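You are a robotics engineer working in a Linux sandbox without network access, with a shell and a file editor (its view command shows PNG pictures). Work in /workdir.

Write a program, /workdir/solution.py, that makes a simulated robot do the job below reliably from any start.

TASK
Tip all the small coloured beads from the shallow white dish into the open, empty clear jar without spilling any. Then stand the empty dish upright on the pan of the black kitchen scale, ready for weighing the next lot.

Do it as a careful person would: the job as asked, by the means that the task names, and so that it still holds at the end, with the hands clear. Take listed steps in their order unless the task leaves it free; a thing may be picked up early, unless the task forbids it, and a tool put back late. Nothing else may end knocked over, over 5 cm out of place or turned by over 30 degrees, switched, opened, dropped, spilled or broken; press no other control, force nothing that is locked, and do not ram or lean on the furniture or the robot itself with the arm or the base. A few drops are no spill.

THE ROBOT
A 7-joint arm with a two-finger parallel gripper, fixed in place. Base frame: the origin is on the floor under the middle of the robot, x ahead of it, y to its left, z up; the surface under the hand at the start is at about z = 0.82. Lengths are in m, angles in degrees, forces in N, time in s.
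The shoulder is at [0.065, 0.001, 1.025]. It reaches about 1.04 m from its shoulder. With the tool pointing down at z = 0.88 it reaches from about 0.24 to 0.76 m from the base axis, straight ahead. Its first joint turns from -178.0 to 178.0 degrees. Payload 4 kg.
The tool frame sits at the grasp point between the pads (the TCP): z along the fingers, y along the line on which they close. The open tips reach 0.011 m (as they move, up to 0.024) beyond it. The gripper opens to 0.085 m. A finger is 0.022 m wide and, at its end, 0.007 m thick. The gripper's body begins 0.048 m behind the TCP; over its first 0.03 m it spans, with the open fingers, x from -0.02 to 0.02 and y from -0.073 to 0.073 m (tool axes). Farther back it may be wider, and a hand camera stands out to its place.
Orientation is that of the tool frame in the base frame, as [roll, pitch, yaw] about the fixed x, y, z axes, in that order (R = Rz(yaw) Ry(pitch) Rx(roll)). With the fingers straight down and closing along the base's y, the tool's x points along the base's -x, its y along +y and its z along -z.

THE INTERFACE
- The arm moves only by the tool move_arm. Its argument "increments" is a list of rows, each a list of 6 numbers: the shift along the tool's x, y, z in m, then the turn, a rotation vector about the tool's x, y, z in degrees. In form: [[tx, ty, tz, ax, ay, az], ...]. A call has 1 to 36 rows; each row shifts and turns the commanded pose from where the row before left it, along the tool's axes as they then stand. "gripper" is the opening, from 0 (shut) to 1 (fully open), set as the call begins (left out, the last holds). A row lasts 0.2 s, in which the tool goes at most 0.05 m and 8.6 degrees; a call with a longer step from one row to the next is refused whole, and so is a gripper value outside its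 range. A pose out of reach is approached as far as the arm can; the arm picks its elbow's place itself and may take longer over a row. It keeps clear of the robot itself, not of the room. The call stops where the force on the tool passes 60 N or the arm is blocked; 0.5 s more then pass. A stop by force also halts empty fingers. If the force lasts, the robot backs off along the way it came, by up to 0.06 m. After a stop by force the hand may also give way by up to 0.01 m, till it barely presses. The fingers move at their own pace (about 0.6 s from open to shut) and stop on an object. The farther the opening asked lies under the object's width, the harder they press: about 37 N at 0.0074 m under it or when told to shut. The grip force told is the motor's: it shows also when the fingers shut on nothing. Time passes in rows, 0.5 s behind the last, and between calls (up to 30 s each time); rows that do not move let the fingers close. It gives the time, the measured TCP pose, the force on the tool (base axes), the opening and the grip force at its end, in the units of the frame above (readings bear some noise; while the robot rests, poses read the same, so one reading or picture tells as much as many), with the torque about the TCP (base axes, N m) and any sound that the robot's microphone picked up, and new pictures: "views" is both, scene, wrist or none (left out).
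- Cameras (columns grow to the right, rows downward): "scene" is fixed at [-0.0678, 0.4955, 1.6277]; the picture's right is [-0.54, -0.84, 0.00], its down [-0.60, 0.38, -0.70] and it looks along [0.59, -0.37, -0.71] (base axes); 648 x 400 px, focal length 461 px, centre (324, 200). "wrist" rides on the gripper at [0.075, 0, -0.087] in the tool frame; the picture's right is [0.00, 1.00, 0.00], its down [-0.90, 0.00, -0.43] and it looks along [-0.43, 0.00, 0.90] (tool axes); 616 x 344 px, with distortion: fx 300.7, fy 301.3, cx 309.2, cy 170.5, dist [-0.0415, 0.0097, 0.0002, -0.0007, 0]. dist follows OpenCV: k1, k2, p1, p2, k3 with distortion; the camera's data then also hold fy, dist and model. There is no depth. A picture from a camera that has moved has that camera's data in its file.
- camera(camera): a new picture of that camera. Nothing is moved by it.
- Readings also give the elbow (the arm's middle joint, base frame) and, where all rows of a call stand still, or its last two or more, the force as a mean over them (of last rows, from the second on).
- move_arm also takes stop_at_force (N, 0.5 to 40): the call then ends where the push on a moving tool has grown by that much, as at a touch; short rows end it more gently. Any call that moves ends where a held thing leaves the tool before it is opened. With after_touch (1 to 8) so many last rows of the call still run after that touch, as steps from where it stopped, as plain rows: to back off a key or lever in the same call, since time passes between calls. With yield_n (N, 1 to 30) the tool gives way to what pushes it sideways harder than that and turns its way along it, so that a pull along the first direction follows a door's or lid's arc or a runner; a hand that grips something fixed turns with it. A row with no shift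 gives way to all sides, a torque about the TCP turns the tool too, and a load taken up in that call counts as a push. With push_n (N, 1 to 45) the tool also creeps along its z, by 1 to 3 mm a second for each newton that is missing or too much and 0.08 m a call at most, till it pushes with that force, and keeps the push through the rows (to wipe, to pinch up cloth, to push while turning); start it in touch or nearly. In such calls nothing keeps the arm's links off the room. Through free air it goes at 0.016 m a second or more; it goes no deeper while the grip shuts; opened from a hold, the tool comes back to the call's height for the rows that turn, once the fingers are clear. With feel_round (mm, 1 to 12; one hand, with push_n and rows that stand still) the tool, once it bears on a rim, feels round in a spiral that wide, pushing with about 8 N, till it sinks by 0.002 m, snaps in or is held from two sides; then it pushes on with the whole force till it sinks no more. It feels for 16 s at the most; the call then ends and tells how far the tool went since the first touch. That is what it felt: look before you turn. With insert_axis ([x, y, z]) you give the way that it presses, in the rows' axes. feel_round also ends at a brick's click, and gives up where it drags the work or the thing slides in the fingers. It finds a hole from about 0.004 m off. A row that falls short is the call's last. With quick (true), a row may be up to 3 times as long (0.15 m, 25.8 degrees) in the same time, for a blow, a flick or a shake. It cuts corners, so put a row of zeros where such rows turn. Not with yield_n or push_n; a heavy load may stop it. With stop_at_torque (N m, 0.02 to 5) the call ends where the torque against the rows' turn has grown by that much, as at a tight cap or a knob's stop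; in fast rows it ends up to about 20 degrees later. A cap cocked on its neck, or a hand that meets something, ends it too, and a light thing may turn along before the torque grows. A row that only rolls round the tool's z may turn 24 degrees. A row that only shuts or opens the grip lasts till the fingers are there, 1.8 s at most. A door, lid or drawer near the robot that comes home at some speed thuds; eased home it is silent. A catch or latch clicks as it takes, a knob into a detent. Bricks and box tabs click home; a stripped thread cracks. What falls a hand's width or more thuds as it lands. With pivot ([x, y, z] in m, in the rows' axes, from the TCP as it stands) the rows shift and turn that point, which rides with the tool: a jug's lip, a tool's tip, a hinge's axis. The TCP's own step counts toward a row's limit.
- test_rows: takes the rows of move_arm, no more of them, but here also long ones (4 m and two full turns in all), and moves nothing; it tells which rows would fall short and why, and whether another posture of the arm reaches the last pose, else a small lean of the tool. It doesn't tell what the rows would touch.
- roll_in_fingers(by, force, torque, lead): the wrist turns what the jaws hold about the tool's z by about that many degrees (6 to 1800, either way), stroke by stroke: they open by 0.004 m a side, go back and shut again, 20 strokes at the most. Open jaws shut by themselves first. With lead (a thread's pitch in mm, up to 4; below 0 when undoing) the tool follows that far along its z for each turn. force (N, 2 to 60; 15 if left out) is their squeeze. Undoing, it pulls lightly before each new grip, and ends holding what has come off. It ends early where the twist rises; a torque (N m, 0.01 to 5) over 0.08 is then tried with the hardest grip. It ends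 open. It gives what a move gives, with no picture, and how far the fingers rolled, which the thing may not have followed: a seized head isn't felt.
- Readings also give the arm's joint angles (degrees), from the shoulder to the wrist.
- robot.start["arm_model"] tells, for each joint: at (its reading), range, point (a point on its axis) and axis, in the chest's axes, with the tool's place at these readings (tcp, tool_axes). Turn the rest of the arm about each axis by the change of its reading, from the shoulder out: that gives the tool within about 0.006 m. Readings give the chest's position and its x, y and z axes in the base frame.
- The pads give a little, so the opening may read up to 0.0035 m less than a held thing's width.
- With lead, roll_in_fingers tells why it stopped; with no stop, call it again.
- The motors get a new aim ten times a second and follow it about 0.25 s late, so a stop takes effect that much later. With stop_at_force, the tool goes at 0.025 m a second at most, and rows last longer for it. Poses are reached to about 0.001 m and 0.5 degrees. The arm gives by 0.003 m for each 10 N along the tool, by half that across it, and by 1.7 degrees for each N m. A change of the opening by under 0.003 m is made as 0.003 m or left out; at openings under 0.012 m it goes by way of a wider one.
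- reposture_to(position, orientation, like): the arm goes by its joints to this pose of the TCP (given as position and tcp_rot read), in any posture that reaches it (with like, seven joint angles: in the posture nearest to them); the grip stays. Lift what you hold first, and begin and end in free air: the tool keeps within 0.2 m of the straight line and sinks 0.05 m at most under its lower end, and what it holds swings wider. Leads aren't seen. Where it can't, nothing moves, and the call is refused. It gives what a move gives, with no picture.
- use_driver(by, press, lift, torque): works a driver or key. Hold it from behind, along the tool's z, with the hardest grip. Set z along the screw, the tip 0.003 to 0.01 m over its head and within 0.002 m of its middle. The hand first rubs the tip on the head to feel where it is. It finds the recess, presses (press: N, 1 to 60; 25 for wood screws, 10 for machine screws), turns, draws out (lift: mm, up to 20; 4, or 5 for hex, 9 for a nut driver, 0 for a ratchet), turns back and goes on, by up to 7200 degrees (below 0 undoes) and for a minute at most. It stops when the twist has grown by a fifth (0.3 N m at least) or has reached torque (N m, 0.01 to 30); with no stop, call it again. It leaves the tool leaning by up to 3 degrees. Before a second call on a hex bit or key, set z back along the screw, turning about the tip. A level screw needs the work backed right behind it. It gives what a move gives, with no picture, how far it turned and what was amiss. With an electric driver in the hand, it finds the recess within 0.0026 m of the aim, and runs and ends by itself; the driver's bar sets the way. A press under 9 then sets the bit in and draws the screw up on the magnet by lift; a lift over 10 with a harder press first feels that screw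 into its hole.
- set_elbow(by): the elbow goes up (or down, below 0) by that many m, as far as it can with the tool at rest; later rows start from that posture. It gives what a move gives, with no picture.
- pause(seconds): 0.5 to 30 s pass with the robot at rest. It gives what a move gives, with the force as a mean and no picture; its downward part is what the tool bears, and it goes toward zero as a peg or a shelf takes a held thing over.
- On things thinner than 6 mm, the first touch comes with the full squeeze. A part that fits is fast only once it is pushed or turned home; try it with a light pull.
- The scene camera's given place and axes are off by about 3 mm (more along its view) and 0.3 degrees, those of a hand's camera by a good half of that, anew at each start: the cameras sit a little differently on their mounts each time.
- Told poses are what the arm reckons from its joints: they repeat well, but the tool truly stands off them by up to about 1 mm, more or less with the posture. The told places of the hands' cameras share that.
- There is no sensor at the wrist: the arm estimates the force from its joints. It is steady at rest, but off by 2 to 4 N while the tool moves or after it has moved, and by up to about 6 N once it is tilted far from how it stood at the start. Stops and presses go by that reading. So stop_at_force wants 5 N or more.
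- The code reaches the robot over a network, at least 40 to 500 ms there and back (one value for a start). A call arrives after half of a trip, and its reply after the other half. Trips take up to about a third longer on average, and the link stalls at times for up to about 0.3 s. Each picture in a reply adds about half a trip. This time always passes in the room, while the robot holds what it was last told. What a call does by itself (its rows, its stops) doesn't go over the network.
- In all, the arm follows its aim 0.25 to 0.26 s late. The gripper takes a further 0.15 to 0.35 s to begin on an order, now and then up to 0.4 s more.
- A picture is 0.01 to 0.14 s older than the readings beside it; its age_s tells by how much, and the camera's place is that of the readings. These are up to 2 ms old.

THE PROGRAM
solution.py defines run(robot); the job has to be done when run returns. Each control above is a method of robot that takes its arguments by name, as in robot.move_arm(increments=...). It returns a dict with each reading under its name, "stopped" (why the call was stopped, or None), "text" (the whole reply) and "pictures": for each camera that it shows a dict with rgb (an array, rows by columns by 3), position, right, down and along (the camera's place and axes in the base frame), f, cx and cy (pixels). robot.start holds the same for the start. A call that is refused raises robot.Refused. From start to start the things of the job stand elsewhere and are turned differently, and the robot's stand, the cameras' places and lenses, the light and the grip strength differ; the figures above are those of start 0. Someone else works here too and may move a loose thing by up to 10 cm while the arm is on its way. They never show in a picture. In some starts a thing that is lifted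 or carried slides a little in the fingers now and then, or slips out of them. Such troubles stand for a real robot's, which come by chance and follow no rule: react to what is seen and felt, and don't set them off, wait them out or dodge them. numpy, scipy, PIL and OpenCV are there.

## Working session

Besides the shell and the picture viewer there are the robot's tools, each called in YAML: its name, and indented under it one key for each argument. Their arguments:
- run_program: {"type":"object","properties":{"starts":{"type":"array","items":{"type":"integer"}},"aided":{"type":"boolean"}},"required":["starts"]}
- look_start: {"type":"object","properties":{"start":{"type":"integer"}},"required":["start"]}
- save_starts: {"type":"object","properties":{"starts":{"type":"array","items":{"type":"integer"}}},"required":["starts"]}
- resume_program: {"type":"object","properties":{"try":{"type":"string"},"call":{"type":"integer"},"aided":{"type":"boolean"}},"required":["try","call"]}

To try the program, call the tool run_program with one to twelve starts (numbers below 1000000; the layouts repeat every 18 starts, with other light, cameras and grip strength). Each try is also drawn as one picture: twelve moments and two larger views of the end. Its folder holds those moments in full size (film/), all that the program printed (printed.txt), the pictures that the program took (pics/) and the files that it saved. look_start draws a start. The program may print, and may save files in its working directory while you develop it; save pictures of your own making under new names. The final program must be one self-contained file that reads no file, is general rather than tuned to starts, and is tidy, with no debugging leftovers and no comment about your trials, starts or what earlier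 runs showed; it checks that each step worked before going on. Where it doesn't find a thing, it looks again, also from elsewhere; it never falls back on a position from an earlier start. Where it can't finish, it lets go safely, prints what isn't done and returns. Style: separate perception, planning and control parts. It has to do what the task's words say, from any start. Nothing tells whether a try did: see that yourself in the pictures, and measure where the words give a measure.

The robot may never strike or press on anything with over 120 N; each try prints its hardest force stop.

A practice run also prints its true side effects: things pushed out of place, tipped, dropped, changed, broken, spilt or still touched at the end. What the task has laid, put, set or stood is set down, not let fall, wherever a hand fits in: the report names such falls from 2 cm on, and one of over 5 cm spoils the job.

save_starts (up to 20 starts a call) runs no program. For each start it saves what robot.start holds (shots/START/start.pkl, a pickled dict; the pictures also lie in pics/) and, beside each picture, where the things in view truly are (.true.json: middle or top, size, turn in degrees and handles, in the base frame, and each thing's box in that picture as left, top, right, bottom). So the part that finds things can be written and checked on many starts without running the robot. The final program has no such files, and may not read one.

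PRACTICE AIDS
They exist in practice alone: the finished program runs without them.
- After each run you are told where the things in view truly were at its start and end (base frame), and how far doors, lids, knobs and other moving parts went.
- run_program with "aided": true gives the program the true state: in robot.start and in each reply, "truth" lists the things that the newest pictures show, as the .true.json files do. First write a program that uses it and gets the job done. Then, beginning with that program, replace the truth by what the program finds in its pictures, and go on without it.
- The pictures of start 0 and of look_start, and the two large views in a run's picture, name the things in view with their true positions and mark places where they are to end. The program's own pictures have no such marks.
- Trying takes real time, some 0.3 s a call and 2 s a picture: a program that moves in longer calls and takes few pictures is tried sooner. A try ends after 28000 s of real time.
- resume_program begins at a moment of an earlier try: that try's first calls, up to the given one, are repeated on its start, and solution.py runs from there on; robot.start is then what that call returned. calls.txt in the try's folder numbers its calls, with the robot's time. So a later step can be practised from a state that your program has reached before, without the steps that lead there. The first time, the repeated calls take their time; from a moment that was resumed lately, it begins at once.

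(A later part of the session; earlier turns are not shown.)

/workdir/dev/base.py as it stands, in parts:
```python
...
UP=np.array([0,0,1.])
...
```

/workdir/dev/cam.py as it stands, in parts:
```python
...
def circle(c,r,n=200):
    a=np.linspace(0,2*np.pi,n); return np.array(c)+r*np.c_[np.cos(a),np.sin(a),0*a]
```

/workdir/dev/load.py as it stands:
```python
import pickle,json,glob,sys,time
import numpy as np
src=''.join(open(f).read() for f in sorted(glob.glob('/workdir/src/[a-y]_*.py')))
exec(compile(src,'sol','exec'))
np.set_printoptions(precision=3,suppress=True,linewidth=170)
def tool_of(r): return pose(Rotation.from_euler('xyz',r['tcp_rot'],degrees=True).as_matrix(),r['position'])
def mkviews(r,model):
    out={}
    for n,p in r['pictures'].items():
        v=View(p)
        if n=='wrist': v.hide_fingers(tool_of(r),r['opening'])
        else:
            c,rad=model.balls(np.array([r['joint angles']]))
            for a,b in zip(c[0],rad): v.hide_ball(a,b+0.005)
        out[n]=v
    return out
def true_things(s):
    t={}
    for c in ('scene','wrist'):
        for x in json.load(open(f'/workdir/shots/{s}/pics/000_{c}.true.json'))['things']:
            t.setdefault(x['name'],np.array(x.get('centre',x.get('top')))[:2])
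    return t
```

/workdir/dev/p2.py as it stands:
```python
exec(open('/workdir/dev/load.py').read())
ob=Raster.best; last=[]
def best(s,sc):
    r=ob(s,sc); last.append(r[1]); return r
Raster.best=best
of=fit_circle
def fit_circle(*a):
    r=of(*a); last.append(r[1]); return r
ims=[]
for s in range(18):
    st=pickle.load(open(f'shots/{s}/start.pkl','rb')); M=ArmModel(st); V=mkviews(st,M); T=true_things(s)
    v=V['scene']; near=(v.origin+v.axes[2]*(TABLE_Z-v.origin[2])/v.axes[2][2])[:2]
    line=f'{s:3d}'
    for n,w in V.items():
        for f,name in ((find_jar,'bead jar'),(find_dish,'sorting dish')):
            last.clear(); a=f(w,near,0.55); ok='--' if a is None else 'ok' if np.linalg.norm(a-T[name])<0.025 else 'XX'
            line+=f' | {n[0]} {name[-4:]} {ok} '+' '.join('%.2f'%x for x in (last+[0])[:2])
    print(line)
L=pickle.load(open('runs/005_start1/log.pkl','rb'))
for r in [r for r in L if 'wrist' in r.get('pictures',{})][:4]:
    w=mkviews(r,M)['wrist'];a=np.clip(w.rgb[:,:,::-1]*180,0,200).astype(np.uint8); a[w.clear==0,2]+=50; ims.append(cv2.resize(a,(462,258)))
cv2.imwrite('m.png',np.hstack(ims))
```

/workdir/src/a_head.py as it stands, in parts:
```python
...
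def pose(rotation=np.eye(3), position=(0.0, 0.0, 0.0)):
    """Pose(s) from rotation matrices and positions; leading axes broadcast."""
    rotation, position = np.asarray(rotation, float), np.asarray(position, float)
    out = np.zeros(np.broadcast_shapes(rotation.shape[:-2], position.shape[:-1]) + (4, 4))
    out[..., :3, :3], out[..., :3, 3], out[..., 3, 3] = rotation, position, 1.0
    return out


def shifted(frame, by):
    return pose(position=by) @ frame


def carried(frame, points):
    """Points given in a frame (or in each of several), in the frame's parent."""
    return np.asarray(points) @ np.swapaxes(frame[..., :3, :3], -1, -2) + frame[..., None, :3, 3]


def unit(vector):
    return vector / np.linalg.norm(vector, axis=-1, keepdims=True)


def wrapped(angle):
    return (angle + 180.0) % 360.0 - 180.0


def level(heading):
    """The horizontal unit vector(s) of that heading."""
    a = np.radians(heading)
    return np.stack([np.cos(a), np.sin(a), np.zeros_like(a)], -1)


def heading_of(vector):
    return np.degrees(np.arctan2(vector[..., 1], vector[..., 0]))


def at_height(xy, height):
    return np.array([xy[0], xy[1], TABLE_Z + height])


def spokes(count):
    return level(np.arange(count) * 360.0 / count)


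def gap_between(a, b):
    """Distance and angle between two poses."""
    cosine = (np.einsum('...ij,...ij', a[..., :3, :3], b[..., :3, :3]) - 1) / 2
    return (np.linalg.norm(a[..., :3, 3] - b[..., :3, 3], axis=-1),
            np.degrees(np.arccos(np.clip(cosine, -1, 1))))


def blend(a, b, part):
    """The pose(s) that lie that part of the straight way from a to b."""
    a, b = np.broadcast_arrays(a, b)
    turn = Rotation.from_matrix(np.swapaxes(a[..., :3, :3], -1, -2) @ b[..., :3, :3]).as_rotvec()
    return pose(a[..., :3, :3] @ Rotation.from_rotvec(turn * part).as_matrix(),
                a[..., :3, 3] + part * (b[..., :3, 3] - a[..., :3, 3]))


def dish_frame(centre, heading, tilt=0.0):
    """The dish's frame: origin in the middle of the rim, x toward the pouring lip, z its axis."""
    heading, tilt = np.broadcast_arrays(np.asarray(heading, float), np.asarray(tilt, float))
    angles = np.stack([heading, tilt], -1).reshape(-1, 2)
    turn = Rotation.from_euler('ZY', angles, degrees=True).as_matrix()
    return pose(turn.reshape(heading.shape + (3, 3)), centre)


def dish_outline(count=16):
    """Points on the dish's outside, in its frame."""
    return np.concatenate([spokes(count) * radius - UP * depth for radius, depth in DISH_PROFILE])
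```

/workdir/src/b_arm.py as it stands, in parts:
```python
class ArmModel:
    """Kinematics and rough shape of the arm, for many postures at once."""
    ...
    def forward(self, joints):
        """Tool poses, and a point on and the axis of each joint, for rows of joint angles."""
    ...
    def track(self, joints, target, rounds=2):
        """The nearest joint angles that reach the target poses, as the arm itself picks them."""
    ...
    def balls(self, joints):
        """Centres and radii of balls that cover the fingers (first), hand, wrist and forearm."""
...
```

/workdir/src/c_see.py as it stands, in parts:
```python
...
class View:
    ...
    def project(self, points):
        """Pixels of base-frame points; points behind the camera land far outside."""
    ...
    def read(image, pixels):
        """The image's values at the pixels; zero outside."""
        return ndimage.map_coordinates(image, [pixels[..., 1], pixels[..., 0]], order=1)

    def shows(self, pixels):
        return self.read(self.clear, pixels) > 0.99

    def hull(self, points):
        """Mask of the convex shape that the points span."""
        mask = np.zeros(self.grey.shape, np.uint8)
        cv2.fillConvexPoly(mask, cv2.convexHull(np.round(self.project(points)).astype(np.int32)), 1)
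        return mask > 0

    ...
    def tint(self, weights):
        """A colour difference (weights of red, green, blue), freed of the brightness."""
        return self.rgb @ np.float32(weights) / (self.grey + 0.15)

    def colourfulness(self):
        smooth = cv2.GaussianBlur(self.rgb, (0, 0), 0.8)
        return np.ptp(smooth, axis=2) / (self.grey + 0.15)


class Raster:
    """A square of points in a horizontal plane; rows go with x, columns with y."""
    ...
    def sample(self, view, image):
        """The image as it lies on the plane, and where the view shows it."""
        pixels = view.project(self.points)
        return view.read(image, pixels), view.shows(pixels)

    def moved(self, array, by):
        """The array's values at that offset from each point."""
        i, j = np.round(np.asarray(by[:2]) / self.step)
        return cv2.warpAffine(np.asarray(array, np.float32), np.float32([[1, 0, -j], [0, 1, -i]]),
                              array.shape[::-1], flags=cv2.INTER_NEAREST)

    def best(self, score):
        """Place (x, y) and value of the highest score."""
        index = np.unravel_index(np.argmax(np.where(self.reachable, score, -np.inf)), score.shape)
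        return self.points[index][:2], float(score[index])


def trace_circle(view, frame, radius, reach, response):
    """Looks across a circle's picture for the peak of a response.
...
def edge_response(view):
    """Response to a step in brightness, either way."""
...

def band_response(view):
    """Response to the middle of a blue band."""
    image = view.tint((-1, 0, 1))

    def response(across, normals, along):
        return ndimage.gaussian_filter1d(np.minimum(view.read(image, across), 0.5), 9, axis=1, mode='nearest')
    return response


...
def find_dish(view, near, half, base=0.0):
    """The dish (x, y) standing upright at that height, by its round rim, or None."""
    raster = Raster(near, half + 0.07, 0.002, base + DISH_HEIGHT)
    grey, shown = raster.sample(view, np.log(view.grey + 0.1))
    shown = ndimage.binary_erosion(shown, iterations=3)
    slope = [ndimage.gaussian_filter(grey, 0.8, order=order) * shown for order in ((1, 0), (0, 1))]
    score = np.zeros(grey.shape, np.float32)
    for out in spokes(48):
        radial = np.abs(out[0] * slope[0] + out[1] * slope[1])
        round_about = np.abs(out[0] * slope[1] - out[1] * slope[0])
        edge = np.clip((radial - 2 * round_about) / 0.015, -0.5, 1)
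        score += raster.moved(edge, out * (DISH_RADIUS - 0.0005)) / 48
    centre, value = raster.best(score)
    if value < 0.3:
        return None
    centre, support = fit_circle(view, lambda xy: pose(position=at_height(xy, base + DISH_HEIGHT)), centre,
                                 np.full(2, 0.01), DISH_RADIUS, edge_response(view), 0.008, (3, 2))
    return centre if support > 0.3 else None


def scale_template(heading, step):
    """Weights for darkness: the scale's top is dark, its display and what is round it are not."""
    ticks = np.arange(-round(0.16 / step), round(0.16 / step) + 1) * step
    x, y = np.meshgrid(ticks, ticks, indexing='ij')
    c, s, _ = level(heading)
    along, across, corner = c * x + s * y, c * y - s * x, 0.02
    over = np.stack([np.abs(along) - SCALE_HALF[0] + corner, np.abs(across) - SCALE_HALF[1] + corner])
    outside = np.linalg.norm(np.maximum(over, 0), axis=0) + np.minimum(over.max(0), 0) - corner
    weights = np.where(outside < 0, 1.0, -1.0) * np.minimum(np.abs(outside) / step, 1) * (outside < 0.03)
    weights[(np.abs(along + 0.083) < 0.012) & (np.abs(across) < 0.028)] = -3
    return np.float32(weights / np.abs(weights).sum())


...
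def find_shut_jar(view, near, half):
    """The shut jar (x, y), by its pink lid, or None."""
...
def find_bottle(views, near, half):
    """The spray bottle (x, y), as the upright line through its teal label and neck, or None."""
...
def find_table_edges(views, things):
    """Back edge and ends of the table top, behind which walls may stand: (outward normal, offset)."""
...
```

View /workdir/m.png

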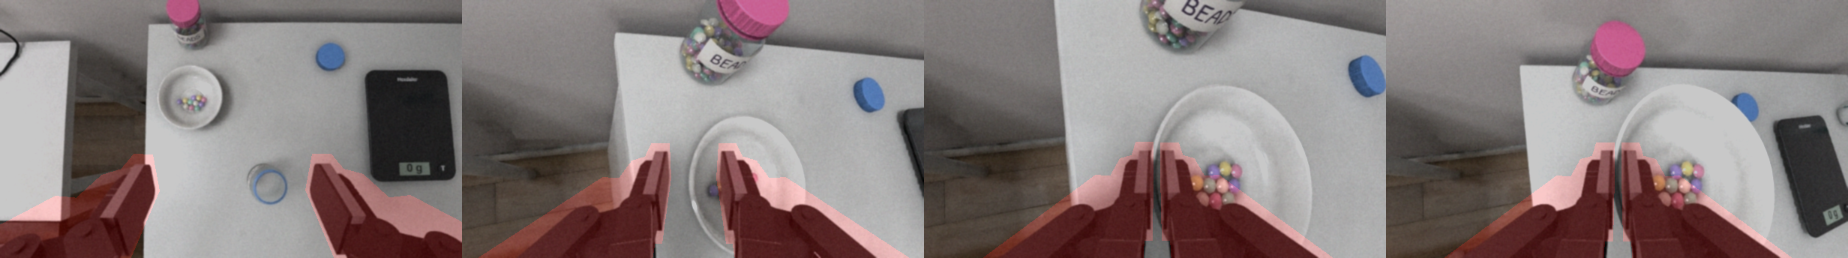

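```bash
cd /workdir; python3 - <<'E'
p='src/c_see.py'; s=open(p).read()
a=s.index("def band_response"); b=s.index("def scale_template")
s=s[:a]+'''def band_response(view, width):
    """Response to the middle of a blue band about that many pixels wide."""
    image = np.clip(view.tint((-1, 0, 1)), 0, 0.5)

    def response(across, normals, along):
        def blue(offset):
            profile = view.read(image, across + offset * normals[:, None])
            return ndimage.gaussian_filter1d(profile, 1.3 * width, axis=1, mode='nearest')
        return blue(0) - np.maximum(blue(-1.5 * width), blue(1.5 * width))
    return response


def fit_circle(view, place, start, spread, radius, response, floor, reaches):
    """Fits the parameters of place(), the circle's frame, to the picture.

    The spread tells how far each parameter is expected to lie from its start.
    Gives them and the part of the whole circle that the picture bears out.
    """
    values, support = np.array(start, float), 0.0
    for reach in reaches:
        out, pixels, normals, strength = trace_circle(view, place(values), radius, reach, response)
        weight = np.sqrt(np.clip(strength / floor - 1, 0, 1))
        if np.count_nonzero(weight) < 12:
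            return values, 0.0

        def misses(trial):
            return np.sum((view.project(carried(place(trial), out * radius)) - pixels) * normals, 1)

        values = least_squares(lambda trial: np.r_[weight * misses(trial), (trial - start) / spread],
                               values, loss='soft_l1', f_scale=0.7, x_scale=spread).x
        support = np.count_nonzero((weight > 0) & (np.abs(misses(values)) < 1.5)) / 90
    return values, support


def find_jar(view, near, half):
    """The open jar (x, y), by the blue ring round its neck, or None."""
    raster = Raster(near, half + 0.04, 0.0015, RING_HEIGHT)
    blue, shown = raster.sample(view, np.maximum(view.tint((-1, 0, 1)), 0))
    score, cover = np.zeros((2, *blue.shape), np.float32)
    for out in spokes(32):
        inside, on, outside = (raster.moved(blue, out * (RING_RADIUS + d)) for d in (-0.009, 0, 0.009))
        beside = np.maximum(inside, outside)
        counts = raster.moved(shown, out * RING_RADIUS) * (beside < 0.25) / 32
        score += counts * np.clip((on - beside) / 0.15, 0, 1)
        cover += counts
    centre, value = raster.best(score / np.maximum(cover, 0.6))
    if value < 0.55:
        return None
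    width = 0.004 * view.focal[0] / np.linalg.norm(at_height(centre, RING_HEIGHT) - view.origin) + 0.5
    centre, support = fit_circle(view, lambda xy: pose(position=at_height(xy, RING_HEIGHT)), centre,
                                 np.full(2, 0.01), RING_RADIUS, band_response(view, width), 0.05, (4, 3))
    return centre if support > 0.3 else None


def find_dish(view, near, half, base=0.0):
    """The dish (x, y) standing upright at that height, by its round rim, or None."""
    raster = Raster(near, half + 0.07, 0.002, base + DISH_HEIGHT)
    grey, shown = raster.sample(view, np.log(view.grey + 0.1))
    shown = ndimage.binary_erosion(shown, iterations=2)
    slope = [ndimage.gaussian_filter(grey, 0.8, order=order) * shown for order in ((1, 0), (0, 1))]
    score, cover = np.zeros((2, *grey.shape), np.float32)
    for out in spokes(48):
        radial = np.abs(out[0] * slope[0] + out[1] * slope[1])
        round_about = np.abs(out[0] * slope[1] - out[1] * slope[0])
        edge = np.clip((radial - 2 * round_about) / 0.015, -0.5, 1)
        score += raster.moved(edge, out * (DISH_RADIUS - 0.0005)) / 48
        cover += raster.moved(shown, out * (DISH_RADIUS - 0.0005)) / 48
    centre, value = raster.best(score / np.maximum(cover, 0.75))
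    if value < 0.62:
        return None
    centre, support = fit_circle(view, lambda xy: pose(position=at_height(xy, base + DISH_HEIGHT)), centre,
                                 np.full(2, 0.01), DISH_RADIUS, edge_response(view), 0.008, (3, 2))
    return centre if support > 0.35 else None


def find_held_dish(view, tool, grip):
    """The grip (the tool's pose in the dish's frame) as the picture shows it, or None.

    The wall stays between the pads, so the search covers turning and sliding on them.
    """
    expected = np.linalg.inv(grip)
    pinch = pose(position=(0, 0, 0.012))

    def in_tool(values):
        values = np.asarray(values)
        turn = Rotation.from_rotvec(values[..., 3:], degrees=True).as_matrix()
        return pinch @ pose(turn, values[..., :3]) @ np.linalg.inv(pinch) @ expected

    down_wall = expected[:3, 2] * [-1, 0, -1]
    trials = np.array([[*(unit(down_wall) * slide), *(unit(np.cross(down_wall, (0, 1, 0))) * lean + [0, turn, 0])]
                       for slide in np.arange(-0.008, 0.0161, 0.002) for lean in np.arange(-6, 6.1, 2)
                       for turn in np.arange(-36, 36.1, 1.5)])
    pixels = view.project(carried(tool @ in_tool(trials), spokes(48) * DISH_RADIUS))
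    along = unit(np.roll(pixels, -1, 1) - np.roll(pixels, 1, 1))
    image = np.log(view.grey + 0.1)
    gx, gy = (view.read(ndimage.gaussian_filter(image, 1.8, order=order), pixels) for order in ((0, 1), (1, 0)))
    edge = np.abs(gx * along[..., 1] - gy * along[..., 0]) - 2 * np.abs(gx * along[..., 0] + gy * along[..., 1])
    shown = view.shows(pixels)
    score = np.sum(np.clip(edge / 0.01, -0.5, 1) * shown, 1) / np.maximum(shown.sum(1), 20)
    spread = np.array([0.003, 0.001, 0.003, 2.0, 4.0, 2.0])
    start = trials[np.argmax(score - 0.012 * np.linalg.norm(trials / spread, axis=1))]
    values, support = fit_circle(view, lambda trial: tool @ in_tool(trial), start, spread,
                                 DISH_RADIUS, edge_response(view), 0.006, (5, 3, 2))
    if support < 0.25:
        return None
    seen = in_tool(values)
    swing = Rotation.align_vectors([seen[:3, 2]], [expected[:3, 2]])[0].as_matrix()
    return np.linalg.inv(pose(swing @ expected[:3, :3], seen[:3, 3]))


def beads_in(view, dish):
    """Whether the picture shows any bead inside the dish, given the dish's frame."""
    inside = view.hull(carried(dish, spokes(48) * (DISH_RADIUS - 0.001))) & (view.clear > 0)
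    size = np.pi * (BEAD_RADIUS * view.focal[0] / np.linalg.norm(dish[:3, 3] - view.origin)) ** 2
    patches, count = ndimage.label(ndimage.binary_opening((view.colourfulness() > 0.16) & inside, iterations=2))
    return count > 0 and np.bincount(patches.ravel())[1:].max() > 0.25 * size


'''+s[b:]
open(p,'w').write(s)
E
cat > src/d_plan.py <<'E'

# ============================================================== planning
#
# A leg is a function from 0..1 to a tool pose. A stance is the held dish's
# x, y, z, heading and tilt. Both may stand for many candidates at once.

GRIP_BEARING = 135.0    # round the rim from the pouring lip
GRIP_SLANT = 40.0       # of the fingers within the wall; it keeps the wrist up in the pour
GRIP_DEPTH = 0.020      # of the pads' lowest corner under the rim
CARRY_HEIGHT = 0.18     # of the rim's middle over the table
READY_TILT = 55.0       # the beads have gathered at the wall but cannot leave
FULL_TILT = 150.0
LIP_SETBACK = 0.007     # of the lip from the jar's axis; the beads fall a little ahead of it
LIP_HEIGHTS = ((READY_TILT, 70.0, 85.0), (0.030, 0.010, 0.001))   # tilt, and height over the jar
HEADINGS = np.arange(-180.0, 180.0, 15.0)
CAMERA_IN_TOOL = pose(Rotation.from_euler('YZ', (-25.5, 90), degrees=True).as_matrix(), (0.075, 0, -0.087))


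@dataclass
class Room:
    """Where the things (x, y) and the walls were last seen."""
    dish: np.ndarray = None
    dish_base: float = 0.0
    jar: np.ndarray = None
    pan: np.ndarray = None
    shut_jar: np.ndarray = None
    bottle: np.ndarray = None
    walls: list = field(default_factory=list)

    def clearance(self, points, radii=0.0, with_jar=True):
        """Least distance of each row of balls from the walls, the tall things and the robot's column."""
        posts = [(self.shut_jar, JAR_RADIUS, SHUT_JAR_HEIGHT), (self.bottle, BOTTLE_RADIUS, BOTTLE_HEIGHT),
                 (self.jar if with_jar else None, JAR_RADIUS, JAR_HEIGHT), (np.array([0.06, 0.0]), 0.08, 0.28)]
        gaps = [offset - points[..., :2] @ normal for normal, offset in self.walls]
        for centre, radius, height in posts:
            if centre is not None:
                beside = np.linalg.norm(points[..., :2] - centre, axis=-1) - radius
                over = points[..., 2] - TABLE_Z - height
                gaps.append(np.hypot(np.maximum(beside, 0), np.maximum(over, 0)))
        return (np.min(gaps, 0) - radii).min(-1)


def wall_grip(side):
    """The tool's pose in the dish's frame, pinching the wall left (1) or right (-1) of the lip."""
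    out, ahead = level(side * GRIP_BEARING), level(side * (GRIP_BEARING - 90))
    lean, slant = np.radians([WALL_LEAN, GRIP_SLANT])
    down_wall = -out * np.sin(lean) - UP * np.cos(lean)
    z = down_wall * np.cos(slant) + ahead * np.sin(slant)
    x = ahead * np.cos(slant) - down_wall * np.sin(slant)
    corner = 0.024 * z - 0.011 * x
    position = out * (DISH_RADIUS - 0.0025) + down_wall * (GRIP_DEPTH - corner @ down_wall) - 0.006 * ahead
    return pose(np.column_stack([x, np.cross(z, x), z]), position)


def backed_off(tool, distance):
    """The tool drawn straight up the wall that it pinches."""
    slant = np.radians(GRIP_SLANT)
    return tool @ pose(position=distance * np.array([np.sin(slant), 0, -np.cos(slant)]))


def stance(centre, heading, tilt=0.0):
    centre = np.asarray(centre)
    return np.stack(np.broadcast_arrays(centre[..., 0], centre[..., 1], centre[..., 2], heading, tilt), -1)


def stance_of(tool, grip):
    dish = tool @ np.linalg.inv(grip)
    heading = heading_of(dish[:3, 1]) - 90
    return stance(dish[:3, 3], heading, wrapped(np.degrees(np.arctan2(dish[:3, 2] @ level(heading), dish[2, 2]))))


def pouring_stance(jar, heading, tilt, lift=0.0):
    """The dish tipped that far with its lip over the jar's mouth."""
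    lip = at_height(jar, JAR_HEIGHT + lift + np.interp(tilt, *LIP_HEIGHTS)) - LIP_SETBACK * level(heading)
    return stance(lip - DISH_RADIUS * dish_frame((0, 0, 0), heading, tilt)[..., :3, 0], heading, tilt)


def holding(where, grip):
    return dish_frame(where[..., :3], where[..., 3], where[..., 4]) @ grip


def straight(a, b):
    return lambda part: blend(a, b, part)


def carrying(a, b, grip):
    return lambda part: holding(a + part * (b - a), grip)


def tipping(jar, heading, tilt_a, tilt_b, grip, lift=0.0):
    return lambda part: holding(pouring_stance(jar, heading, tilt_a + part * (tilt_b - tilt_a), lift), grip)


class Trial:
    """Plays legs through on the arm's model for many candidates, and rates them."""

    def __init__(self, model, room, joints, count):
        self.model, self.room = model, room
        self.joints = np.tile(joints, (count, 1))
        self.margin = np.full(count, np.inf)      # to the joints' ends
        self.clearance = np.full(count, np.inf)   # to walls and things
        self.headroom = np.full(count, np.inf)    # over the table and the flat things on it
        self.miss = np.zeros(count)
        self.travel = np.zeros(count)
        self.poses = []

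    def play(self, leg, steps, grip=None, at_jar=False):
        fingers, (low, high) = len(self.model.FINGERS), self.model.limits.T
        for step in range(1, steps + 1):
            target = np.broadcast_to(leg(step / steps), (len(self.joints), 4, 4))
            joints = self.model.track(self.joints, target)
            self.travel += np.abs(joints - self.joints).max(1)
            self.joints = joints
            self.margin = np.minimum(self.margin, np.minimum(joints - low, high - joints).min(1))
            distance, angle = gap_between(self.model.forward(joints)[0], target)
            self.miss = np.maximum(self.miss, distance + 0.003 * angle)
            centres, radii = self.model.balls(joints)
            self.clearance = np.minimum(self.clearance, self.room.clearance(centres, radii))
            self.headroom = np.minimum(self.headroom, (centres[..., 2] - radii - TABLE_Z)[:, fingers:].min(1))
            if grip is not None:
                dish = carried(target @ np.linalg.inv(grip), dish_outline())
                self.clearance = np.minimum(self.clearance, self.room.clearance(dish, -0.02, not at_jar))
            self.poses.append(target)
        return self

    def ranking(self, cost=0.0):
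        """The workable candidates, best first."""
        merit = (np.minimum(self.margin / 25, 1) + 2 * np.minimum(self.clearance / 0.05, 1)
                 + np.minimum(self.headroom / 0.05, 1) - self.travel / 600 - cost)
        works = (self.margin > 3) & (self.clearance > 0.008) & (self.headroom > 0.028) & (self.miss < 0.006)
        return [index for index in np.argsort(-merit) if works[index]]

    def route(self, index):
        return [poses[index] for poses in self.poses]


def combinations(*choices):
    return [grid.ravel() for grid in np.meshgrid(*choices, indexing='ij')]


def plan_look(model, room, tool, joints, target, distance):
    """Yields (tool pose, route) from which the hand's camera sees the target from above."""
    swing, steep = combinations(np.arange(-90.0, 91.0, 30.0), (90.0, 78.0, 66.0, 54.0))
    camera = dish_frame(target, heading_of(target) + swing, steep) @ pose(
        [[0, 0, 1], [-1, 0, 0], [0, -1, 0]], (-distance, 0, 0))
    goal = camera @ np.linalg.inv(CAMERA_IN_TOOL)
    trial = Trial(model, room, joints, len(goal)).play(straight(tool, goal), 14)
    for index in trial.ranking((90 - steep) / 60 + np.abs(swing) / 150):
        yield goal[index], trial.route(index)


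def plan_pick(model, room, tool, joints, to_pour):
    """Yields ((side, heading), route): a grip from which the dish can also be poured."""
    side, heading, turn = combinations((1, -1), HEADINGS, HEADINGS if to_pour else [0.0])
    grip = np.where(side[:, None, None] > 0, wall_grip(1), wall_grip(-1))
    standing = stance(at_height(room.dish, room.dish_base + DISH_HEIGHT), heading)
    lifted = stance(at_height(room.dish, CARRY_HEIGHT), heading)
    grasp = holding(standing, grip)
    near, high = backed_off(grasp, 0.05), shifted(backed_off(grasp, 0.05), 0.10 * UP)
    trial = Trial(model, room, joints, len(side)).play(straight(tool, high), 14)
    trial.play(straight(high, near), 2).play(straight(near, grasp), 2).play(carrying(standing, lifted, grip), 3, grip)
    if to_pour:
        play_pour(trial, room.jar, lifted, heading + turn, grip)
    for index in trial.ranking():
        yield (side[index], heading[index]), trial.route(index)


def play_pour(trial, jar, start, heading, grip):
    trial.play(carrying(start, pouring_stance(jar, heading, READY_TILT), grip), 14, grip)
    trial.play(tipping(jar, heading, READY_TILT, FULL_TILT, grip), 10, grip, at_jar=True)


def plan_pour(model, room, joints, start, grip, jar):
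    """Yields (heading, route) for the pour, from the stance in which the dish is held."""
    heading = start[3] + np.arange(-180.0, 180.0, 7.5)
    trial = Trial(model, room, joints, len(heading))
    play_pour(trial, jar, start, heading, grip)
    for index in trial.ranking():
        yield heading[index], trial.route(index)


def plan_set_down(model, room, joints, start, grip, spot, base):
    """Yields (heading, route) for standing the held dish on a spot and drawing the hand away."""
    heading = start[3] + np.arange(-180.0, 180.0, 7.5)
    over, down = stance(at_height(spot, CARRY_HEIGHT), heading), stance(at_height(spot, base + DISH_HEIGHT), heading)
    release = holding(down, grip)
    trial = Trial(model, room, joints, len(heading))
    trial.play(carrying(start, over, grip), 14, grip).play(carrying(over, down, grip), 3, grip)
    trial.play(straight(release, backed_off(release, 0.06)), 2)
    trial.play(straight(backed_off(release, 0.06), shifted(backed_off(release, 0.06), 0.10 * UP)), 2)
    for index in trial.ranking():
        yield heading[index], trial.route(index)

E
cat > dev/q1.py <<'E'
exec(open('/workdir/dev/load.py').read())
print(CAMERA_IN_TOOL)
for s in map(int,sys.argv[1:]):
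    st=pickle.load(open(f'shots/{s}/start.pkl','rb')); M=ArmModel(st); V=mkviews(st,M); T=true_things(s)
    v=V['scene']; near=(v.origin+v.axes[2]*(TABLE_Z-v.origin[2])/v.axes[2][2])[:2]
    pk=find_shut_jar(v,near,0.6); b=find_bottle(V.values(),near,0.7)
    W=find_table_edges(V.values(),[T['bead jar'],T['sorting dish'],T['kitchen scale pan']]+[x for x in (pk,b) if x is not None])
    room=Room(T['sorting dish'],0,T['bead jar'],T['kitchen scale pan'],pk,b,W)
    q=np.array([heading_of(room.dish),0,0,90,0,62,0.]); tool=M.forward(q[None])[0][0]
    keep=[]; ot=Trial.ranking
    def rk(self,c=0.):
        r=ot(self,c); keep.append((self,r)); return r
    Trial.ranking=rk
    t0=time.time(); P=list(plan_pick(M,room,tool,q,True)); Trial.ranking=ot
    tr,r=keep[0]
    if not r: print(s,'none');continue
    i=r[0]; turn=HEADINGS[i%24]
    print(s,len(r),'side/head',P[0][0][0],P[0][0][1],'pour',P[0][0][1]+turn,'margin %.0f clear %.3f head %.3f miss %.4f travel %.0f'%(tr.margin[i],tr.clearance[i],tr.headroom[i],tr.miss[i],tr.travel[i]),np.round(tr.joints[i]),'%.1fs'%(time.time()-t0),sorted(set((int(p[0][1])) for p in P)).__len__())
E
python3 dev/q1.py $(seq 0 17); python3 dev/p2.py | cut -c1-110
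```

```text
[[ 0.    -0.903 -0.431  0.075]
 [ 1.     0.     0.     0.   ]
 [ 0.    -0.431  0.903 -0.087]
 [ 0.     0.     0.     1.   ]]
0 none
1 none
2 none
3 none
4 none
5 none
6 none
7 none
8 none
9 none
10 none
11 none
12 none
13 none
14 none
15 none
16 none
17 none
  0 | s  jar ok 1.00 0.84 | s dish ok 0.86 1.00 | w  jar ok 1.00 0.80 | w dish ok 0.92 0.80
  1 | s  jar ok 1.00 1.00 | s dish ok 0.94 0.99 | w  jar ok 1.00 1.00 | w dish ok 0.93 0.91
  2 | s  jar ok 0.88 1.00 | s dish ok 0.93 0.79 | w  jar ok 1.00 1.00 | w dish ok 0.93 0.66
  3 | s  jar ok 1.00 1.00 | s dish ok 0.96 0.90 | w  jar ok 1.00 1.00 | w dish ok 0.96 1.00
  4 | s  jar ok 0.84 0.94 | s dish ok 0.94 0.88 | w  jar -- 0.41 0.00 | w dish -- 0.54 0.00
  5 | s  jar ok 1.00 1.00 | s dish ok 0.93 1.00 | w  jar ok 1.00 1.00 | w dish ok 0.69 0.56
  6 | s  jar ok 1.00 1.00 | s dish ok 0.87 1.00 | w  jar ok 0.97 1.00 | w dish ok 0.92 0.97
  7 | s  jar ok 0.96 1.00 | s dish ok 0.84 0.77 | w  jar ok 1.00 1.00 | w dish ok 0.94 0.90
  8 | s  jar ok 0.63 0.41 | s dish ok 0.91 0.94 | w  jar ok 1.00 1.00 | w dish ok 0.93 0.97
  9 | s  jar ok 0.70 0.92 | s dish ok 0.94 0.98 | w  jar XX 0.70 0.38 | w dish ok 0.93 0.82
 10 | s  jar ok 1.00 1.00 | s dish ok 0.94 0.89 | w  jar ok 1.00 1.00 | w dish -- 0.51 0.00
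 11 | s  jar ok 1.00 1.00 | s dish ok 0.95 0.96 | w  jar XX 0.65 0.37 | w dish ok 0.71 0.49
 12 | s  jar ok 1.00 1.00 | s dish ok 0.93 0.88 | w  jar ok 1.00 1.00 | w dish -- 0.37 0.00
 13 | s  jar ok 1.00 1.00 | s dish ok 0.99 0.98 | w  jar -- 0.51 0.00 | w dish -- 0.38 0.00
 14 | s  jar ok 1.00 1.00 | s dish ok 0.97 0.79 | w  jar ok 1.00 1.00 | w dish ok 0.79 0.77
 15 | s  jar ok 0.99 1.00 | s dish ok 0.85 0.84 | w  jar ok 1.00 1.00 | w dish ok 0.97 0.98
 16 | s  jar ok 1.00 1.00 | s dish ok 0.85 0.72 | w  jar ok 1.00 1.00 | w dish ok 0.97 0.97
 17 | s  jar ok 0.90 0.93 | s dish ok 0.93 0.82 | w  jar ok 0.99 1.00 | w dish XX 0.67 0.42
```

```bash
cd /workdir; cat > dev/q2.py <<'E'
exec(open('/workdir/dev/load.py').read())
st=pickle.load(open(f'shots/1/start.pkl','rb')); M=ArmModel(st)
g=wall_grip(1); H=np.vstack([M.FINGERS,M.HAND])
print(carried(g,H[:,:3])[:,2]+0.04-H[:,3])
for t in (120,135,150):
    T=holding(pouring_stance(np.array([0.5,0]),0.,t),g); print(t,carried(T,H[:,:3])[:,2]-TABLE_Z-H[:,3],carried(T,[[0,0,-0.31]])[0,2]-0.82-0.052)
ims=[]
for s,f,c in ((9,find_jar,RING_HEIGHT),(11,find_jar,RING_HEIGHT),(17,find_dish,DISH_HEIGHT)):
    st=pickle.load(open(f'shots/{s}/start.pkl','rb')); M=ArmModel(st); V=mkviews(st,M); T=true_things(s);v=V['scene']; near=(v.origin+v.axes[2]*(TABLE_Z-v.origin[2])/v.axes[2][2])[:2]
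    w=V['wrist'];p=f(w,near,0.55); a=np.clip(w.rgb[:,:,::-1]*180,0,200).astype(np.uint8); a[w.clear==0,2]+=50
    for u in w.project(at_height(p,c)+spokes(24)*(0.0255 if f is find_jar else 0.059)): cv2.circle(a,tuple(u.astype(int)),1,(0,255,0),-1)
    ims.append(a)
cv2.imwrite('m.png',np.hstack(ims))
E
python3 dev/q2.py
```

```text
[0.019 0.047 0.031 0.069 0.04  0.061 0.086 0.061 0.136 0.164 0.145 0.116 0.148 0.176]
120 [0.166 0.154 0.187 0.138 0.198 0.16  0.166 0.206 0.132 0.138 0.176 0.173 0.182 0.188] 0.2003451774514055
135 [0.15  0.131 0.163 0.106 0.164 0.121 0.116 0.164 0.085 0.079 0.116 0.113 0.111 0.105] 0.10465605920585702
150 [0.129 0.105 0.133 0.072 0.124 0.077 0.063 0.116 0.037 0.02  0.052 0.048 0.035 0.018] 0.005037775806572102
```

View /workdir/m.png

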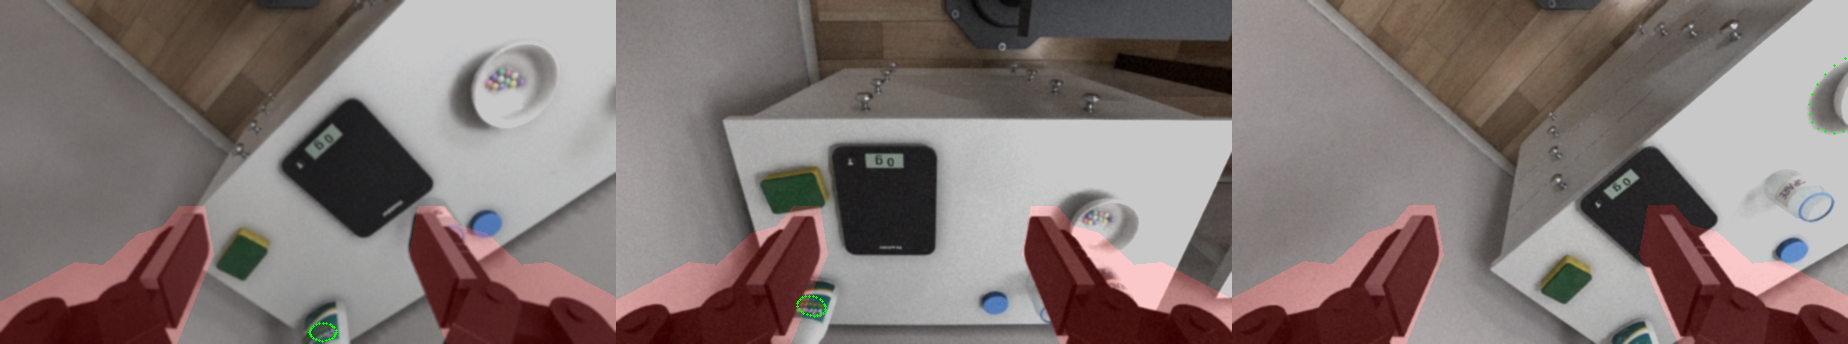

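```bash
cd /workdir; python3 - <<'E'
p='src/c_see.py'; s=open(p).read()
s=s.replace('''    def colourfulness(self):''','''    def blueness(self):
        """Positive for the ring's blue alone: zero for grey, teal and violet."""
        return 2.4 * np.maximum(np.minimum(self.tint((0, -1, 1)), self.tint((-1, 1, 0))), 0)

    def colourfulness(self):''')
s=s.replace("np.clip(view.tint((-1, 0, 1)), 0, 0.5)","np.minimum(view.blueness(), 0.5)")
s=s.replace("np.maximum(view.tint((-1, 0, 1)), 0))","view.blueness())")
s=s.replace('''    slope = [ndimage.gaussian_filter(grey, 0.8, order=order) * shown for order in ((1, 0), (0, 1))]
''','''    crisp = grey - ndimage.gaussian_filter(grey, 2.0)   # shadows have soft edges
    slope = [ndimage.gaussian_filter(crisp, 0.8, order=order) * shown for order in ((1, 0), (0, 1))]
''').replace("(radial - 2 * round_about) / 0.015","(radial - 2 * round_about) / 0.008").replace("shown = ndimage.binary_erosion(shown, iterations=2)","shown = ndimage.binary_erosion(shown, iterations=3)")
open(p,'w').write(s)
p='src/d_plan.py'; s=open(p).read()
s=s.replace("LIP_HEIGHTS = ((READY_TILT, 70.0, 85.0), (0.030, 0.010, 0.001))   # tilt, and height over the jar","""LIP_HEIGHTS = ((READY_TILT, 70.0, 85.0, 138.0, FULL_TILT),    # by tilt: the lip's height over the jar;
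               (0.030, 0.010, 0.001, 0.001, 0.045))          # at the end it rises to keep the wrist off the table""")
s=s.replace("self.headroom > 0.028","self.headroom > 0.036").replace("+ np.minimum(self.headroom / 0.05, 1) - self.travel","- self.travel")
open(p,'w').write(s)
E
python3 dev/q1.py $(seq 0 17) | tail -18; python3 dev/p2.py | cut -c1-110
```

```text
0 none
1 none
2 none
3 none
4 none
5 none
6 none
7 none
8 none
9 1 side/head 1 15.0 pour -90.0 margin 8 clear 0.043 head 0.040 miss 0.0012 travel 395 [-37.  79. -52.  92. -72.  61.  18.] 1.6s 1
10 none
11 none
12 none
13 none
14 none
15 none
16 none
17 2 side/head 1 15.0 pour -75.0 margin 14 clear 0.028 head 0.038 miss 0.0012 travel 358 [-24.  74. -37.  84. -72.  79.   9.] 1.6s 1
  0 | s  jar ok 1.00 0.84 | s dish ok 0.90 0.99 | w  jar ok 1.00 0.80 | w dish ok 0.89 0.80
  1 | s  jar ok 1.00 1.00 | s dish ok 0.95 0.99 | w  jar ok 1.00 1.00 | w dish ok 0.93 0.90
  2 | s  jar ok 0.93 1.00 | s dish ok 0.92 0.88 | w  jar ok 1.00 1.00 | w dish ok 0.95 0.67
  3 | s  jar ok 1.00 1.00 | s dish ok 0.95 0.91 | w  jar ok 1.00 1.00 | w dish ok 0.93 1.00
  4 | s  jar ok 0.81 0.96 | s dish ok 0.95 0.88 | w  jar -- 0.19 0.00 | w dish -- 0.46 0.00
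  5 | s  jar ok 0.99 1.00 | s dish ok 0.94 1.00 | w  jar ok 1.00 1.00 | w dish ok 0.71 0.58
  6 | s  jar ok 1.00 1.00 | s dish ok 0.89 1.00 | w  jar ok 0.95 1.00 | w dish ok 0.93 0.97
  7 | s  jar ok 0.99 1.00 | s dish ok 0.71 0.76 | w  jar ok 1.00 1.00 | w dish ok 0.95 0.92
  8 | s  jar ok 0.64 0.42 | s dish ok 0.93 0.94 | w  jar ok 1.00 1.00 | w dish ok 0.96 0.98
  9 | s  jar ok 0.75 1.00 | s dish ok 0.90 0.99 | w  jar -- 0.12 0.00 | w dish ok 0.85 0.94
 10 | s  jar ok 1.00 1.00 | s dish ok 0.94 0.88 | w  jar ok 1.00 1.00 | w dish -- 0.53 0.00
 11 | s  jar ok 1.00 1.00 | s dish ok 0.82 0.91 | w  jar -- 0.47 0.00 | w dish ok 0.73 0.49
 12 | s  jar ok 1.00 1.00 | s dish ok 0.93 0.94 | w  jar ok 1.00 1.00 | w dish -- 0.38 0.00
 13 | s  jar ok 1.00 1.00 | s dish ok 0.99 0.98 | w  jar -- 0.42 0.00 | w dish -- 0.33 0.00
 14 | s  jar ok 1.00 1.00 | s dish ok 0.97 0.91 | w  jar ok 1.00 1.00 | w dish ok 0.81 0.79
 15 | s  jar ok 0.99 1.00 | s dish ok 0.83 0.83 | w  jar ok 1.00 1.00 | w dish ok 0.98 0.98
 16 | s  jar ok 1.00 1.00 | s dish ok 0.85 0.83 | w  jar ok 1.00 1.00 | w dish ok 0.96 0.84
 17 | s  jar ok 0.93 0.94 | s dish ok 0.96 0.83 | w  jar ok 0.99 1.00 | w dish -- 0.45 0.00
```

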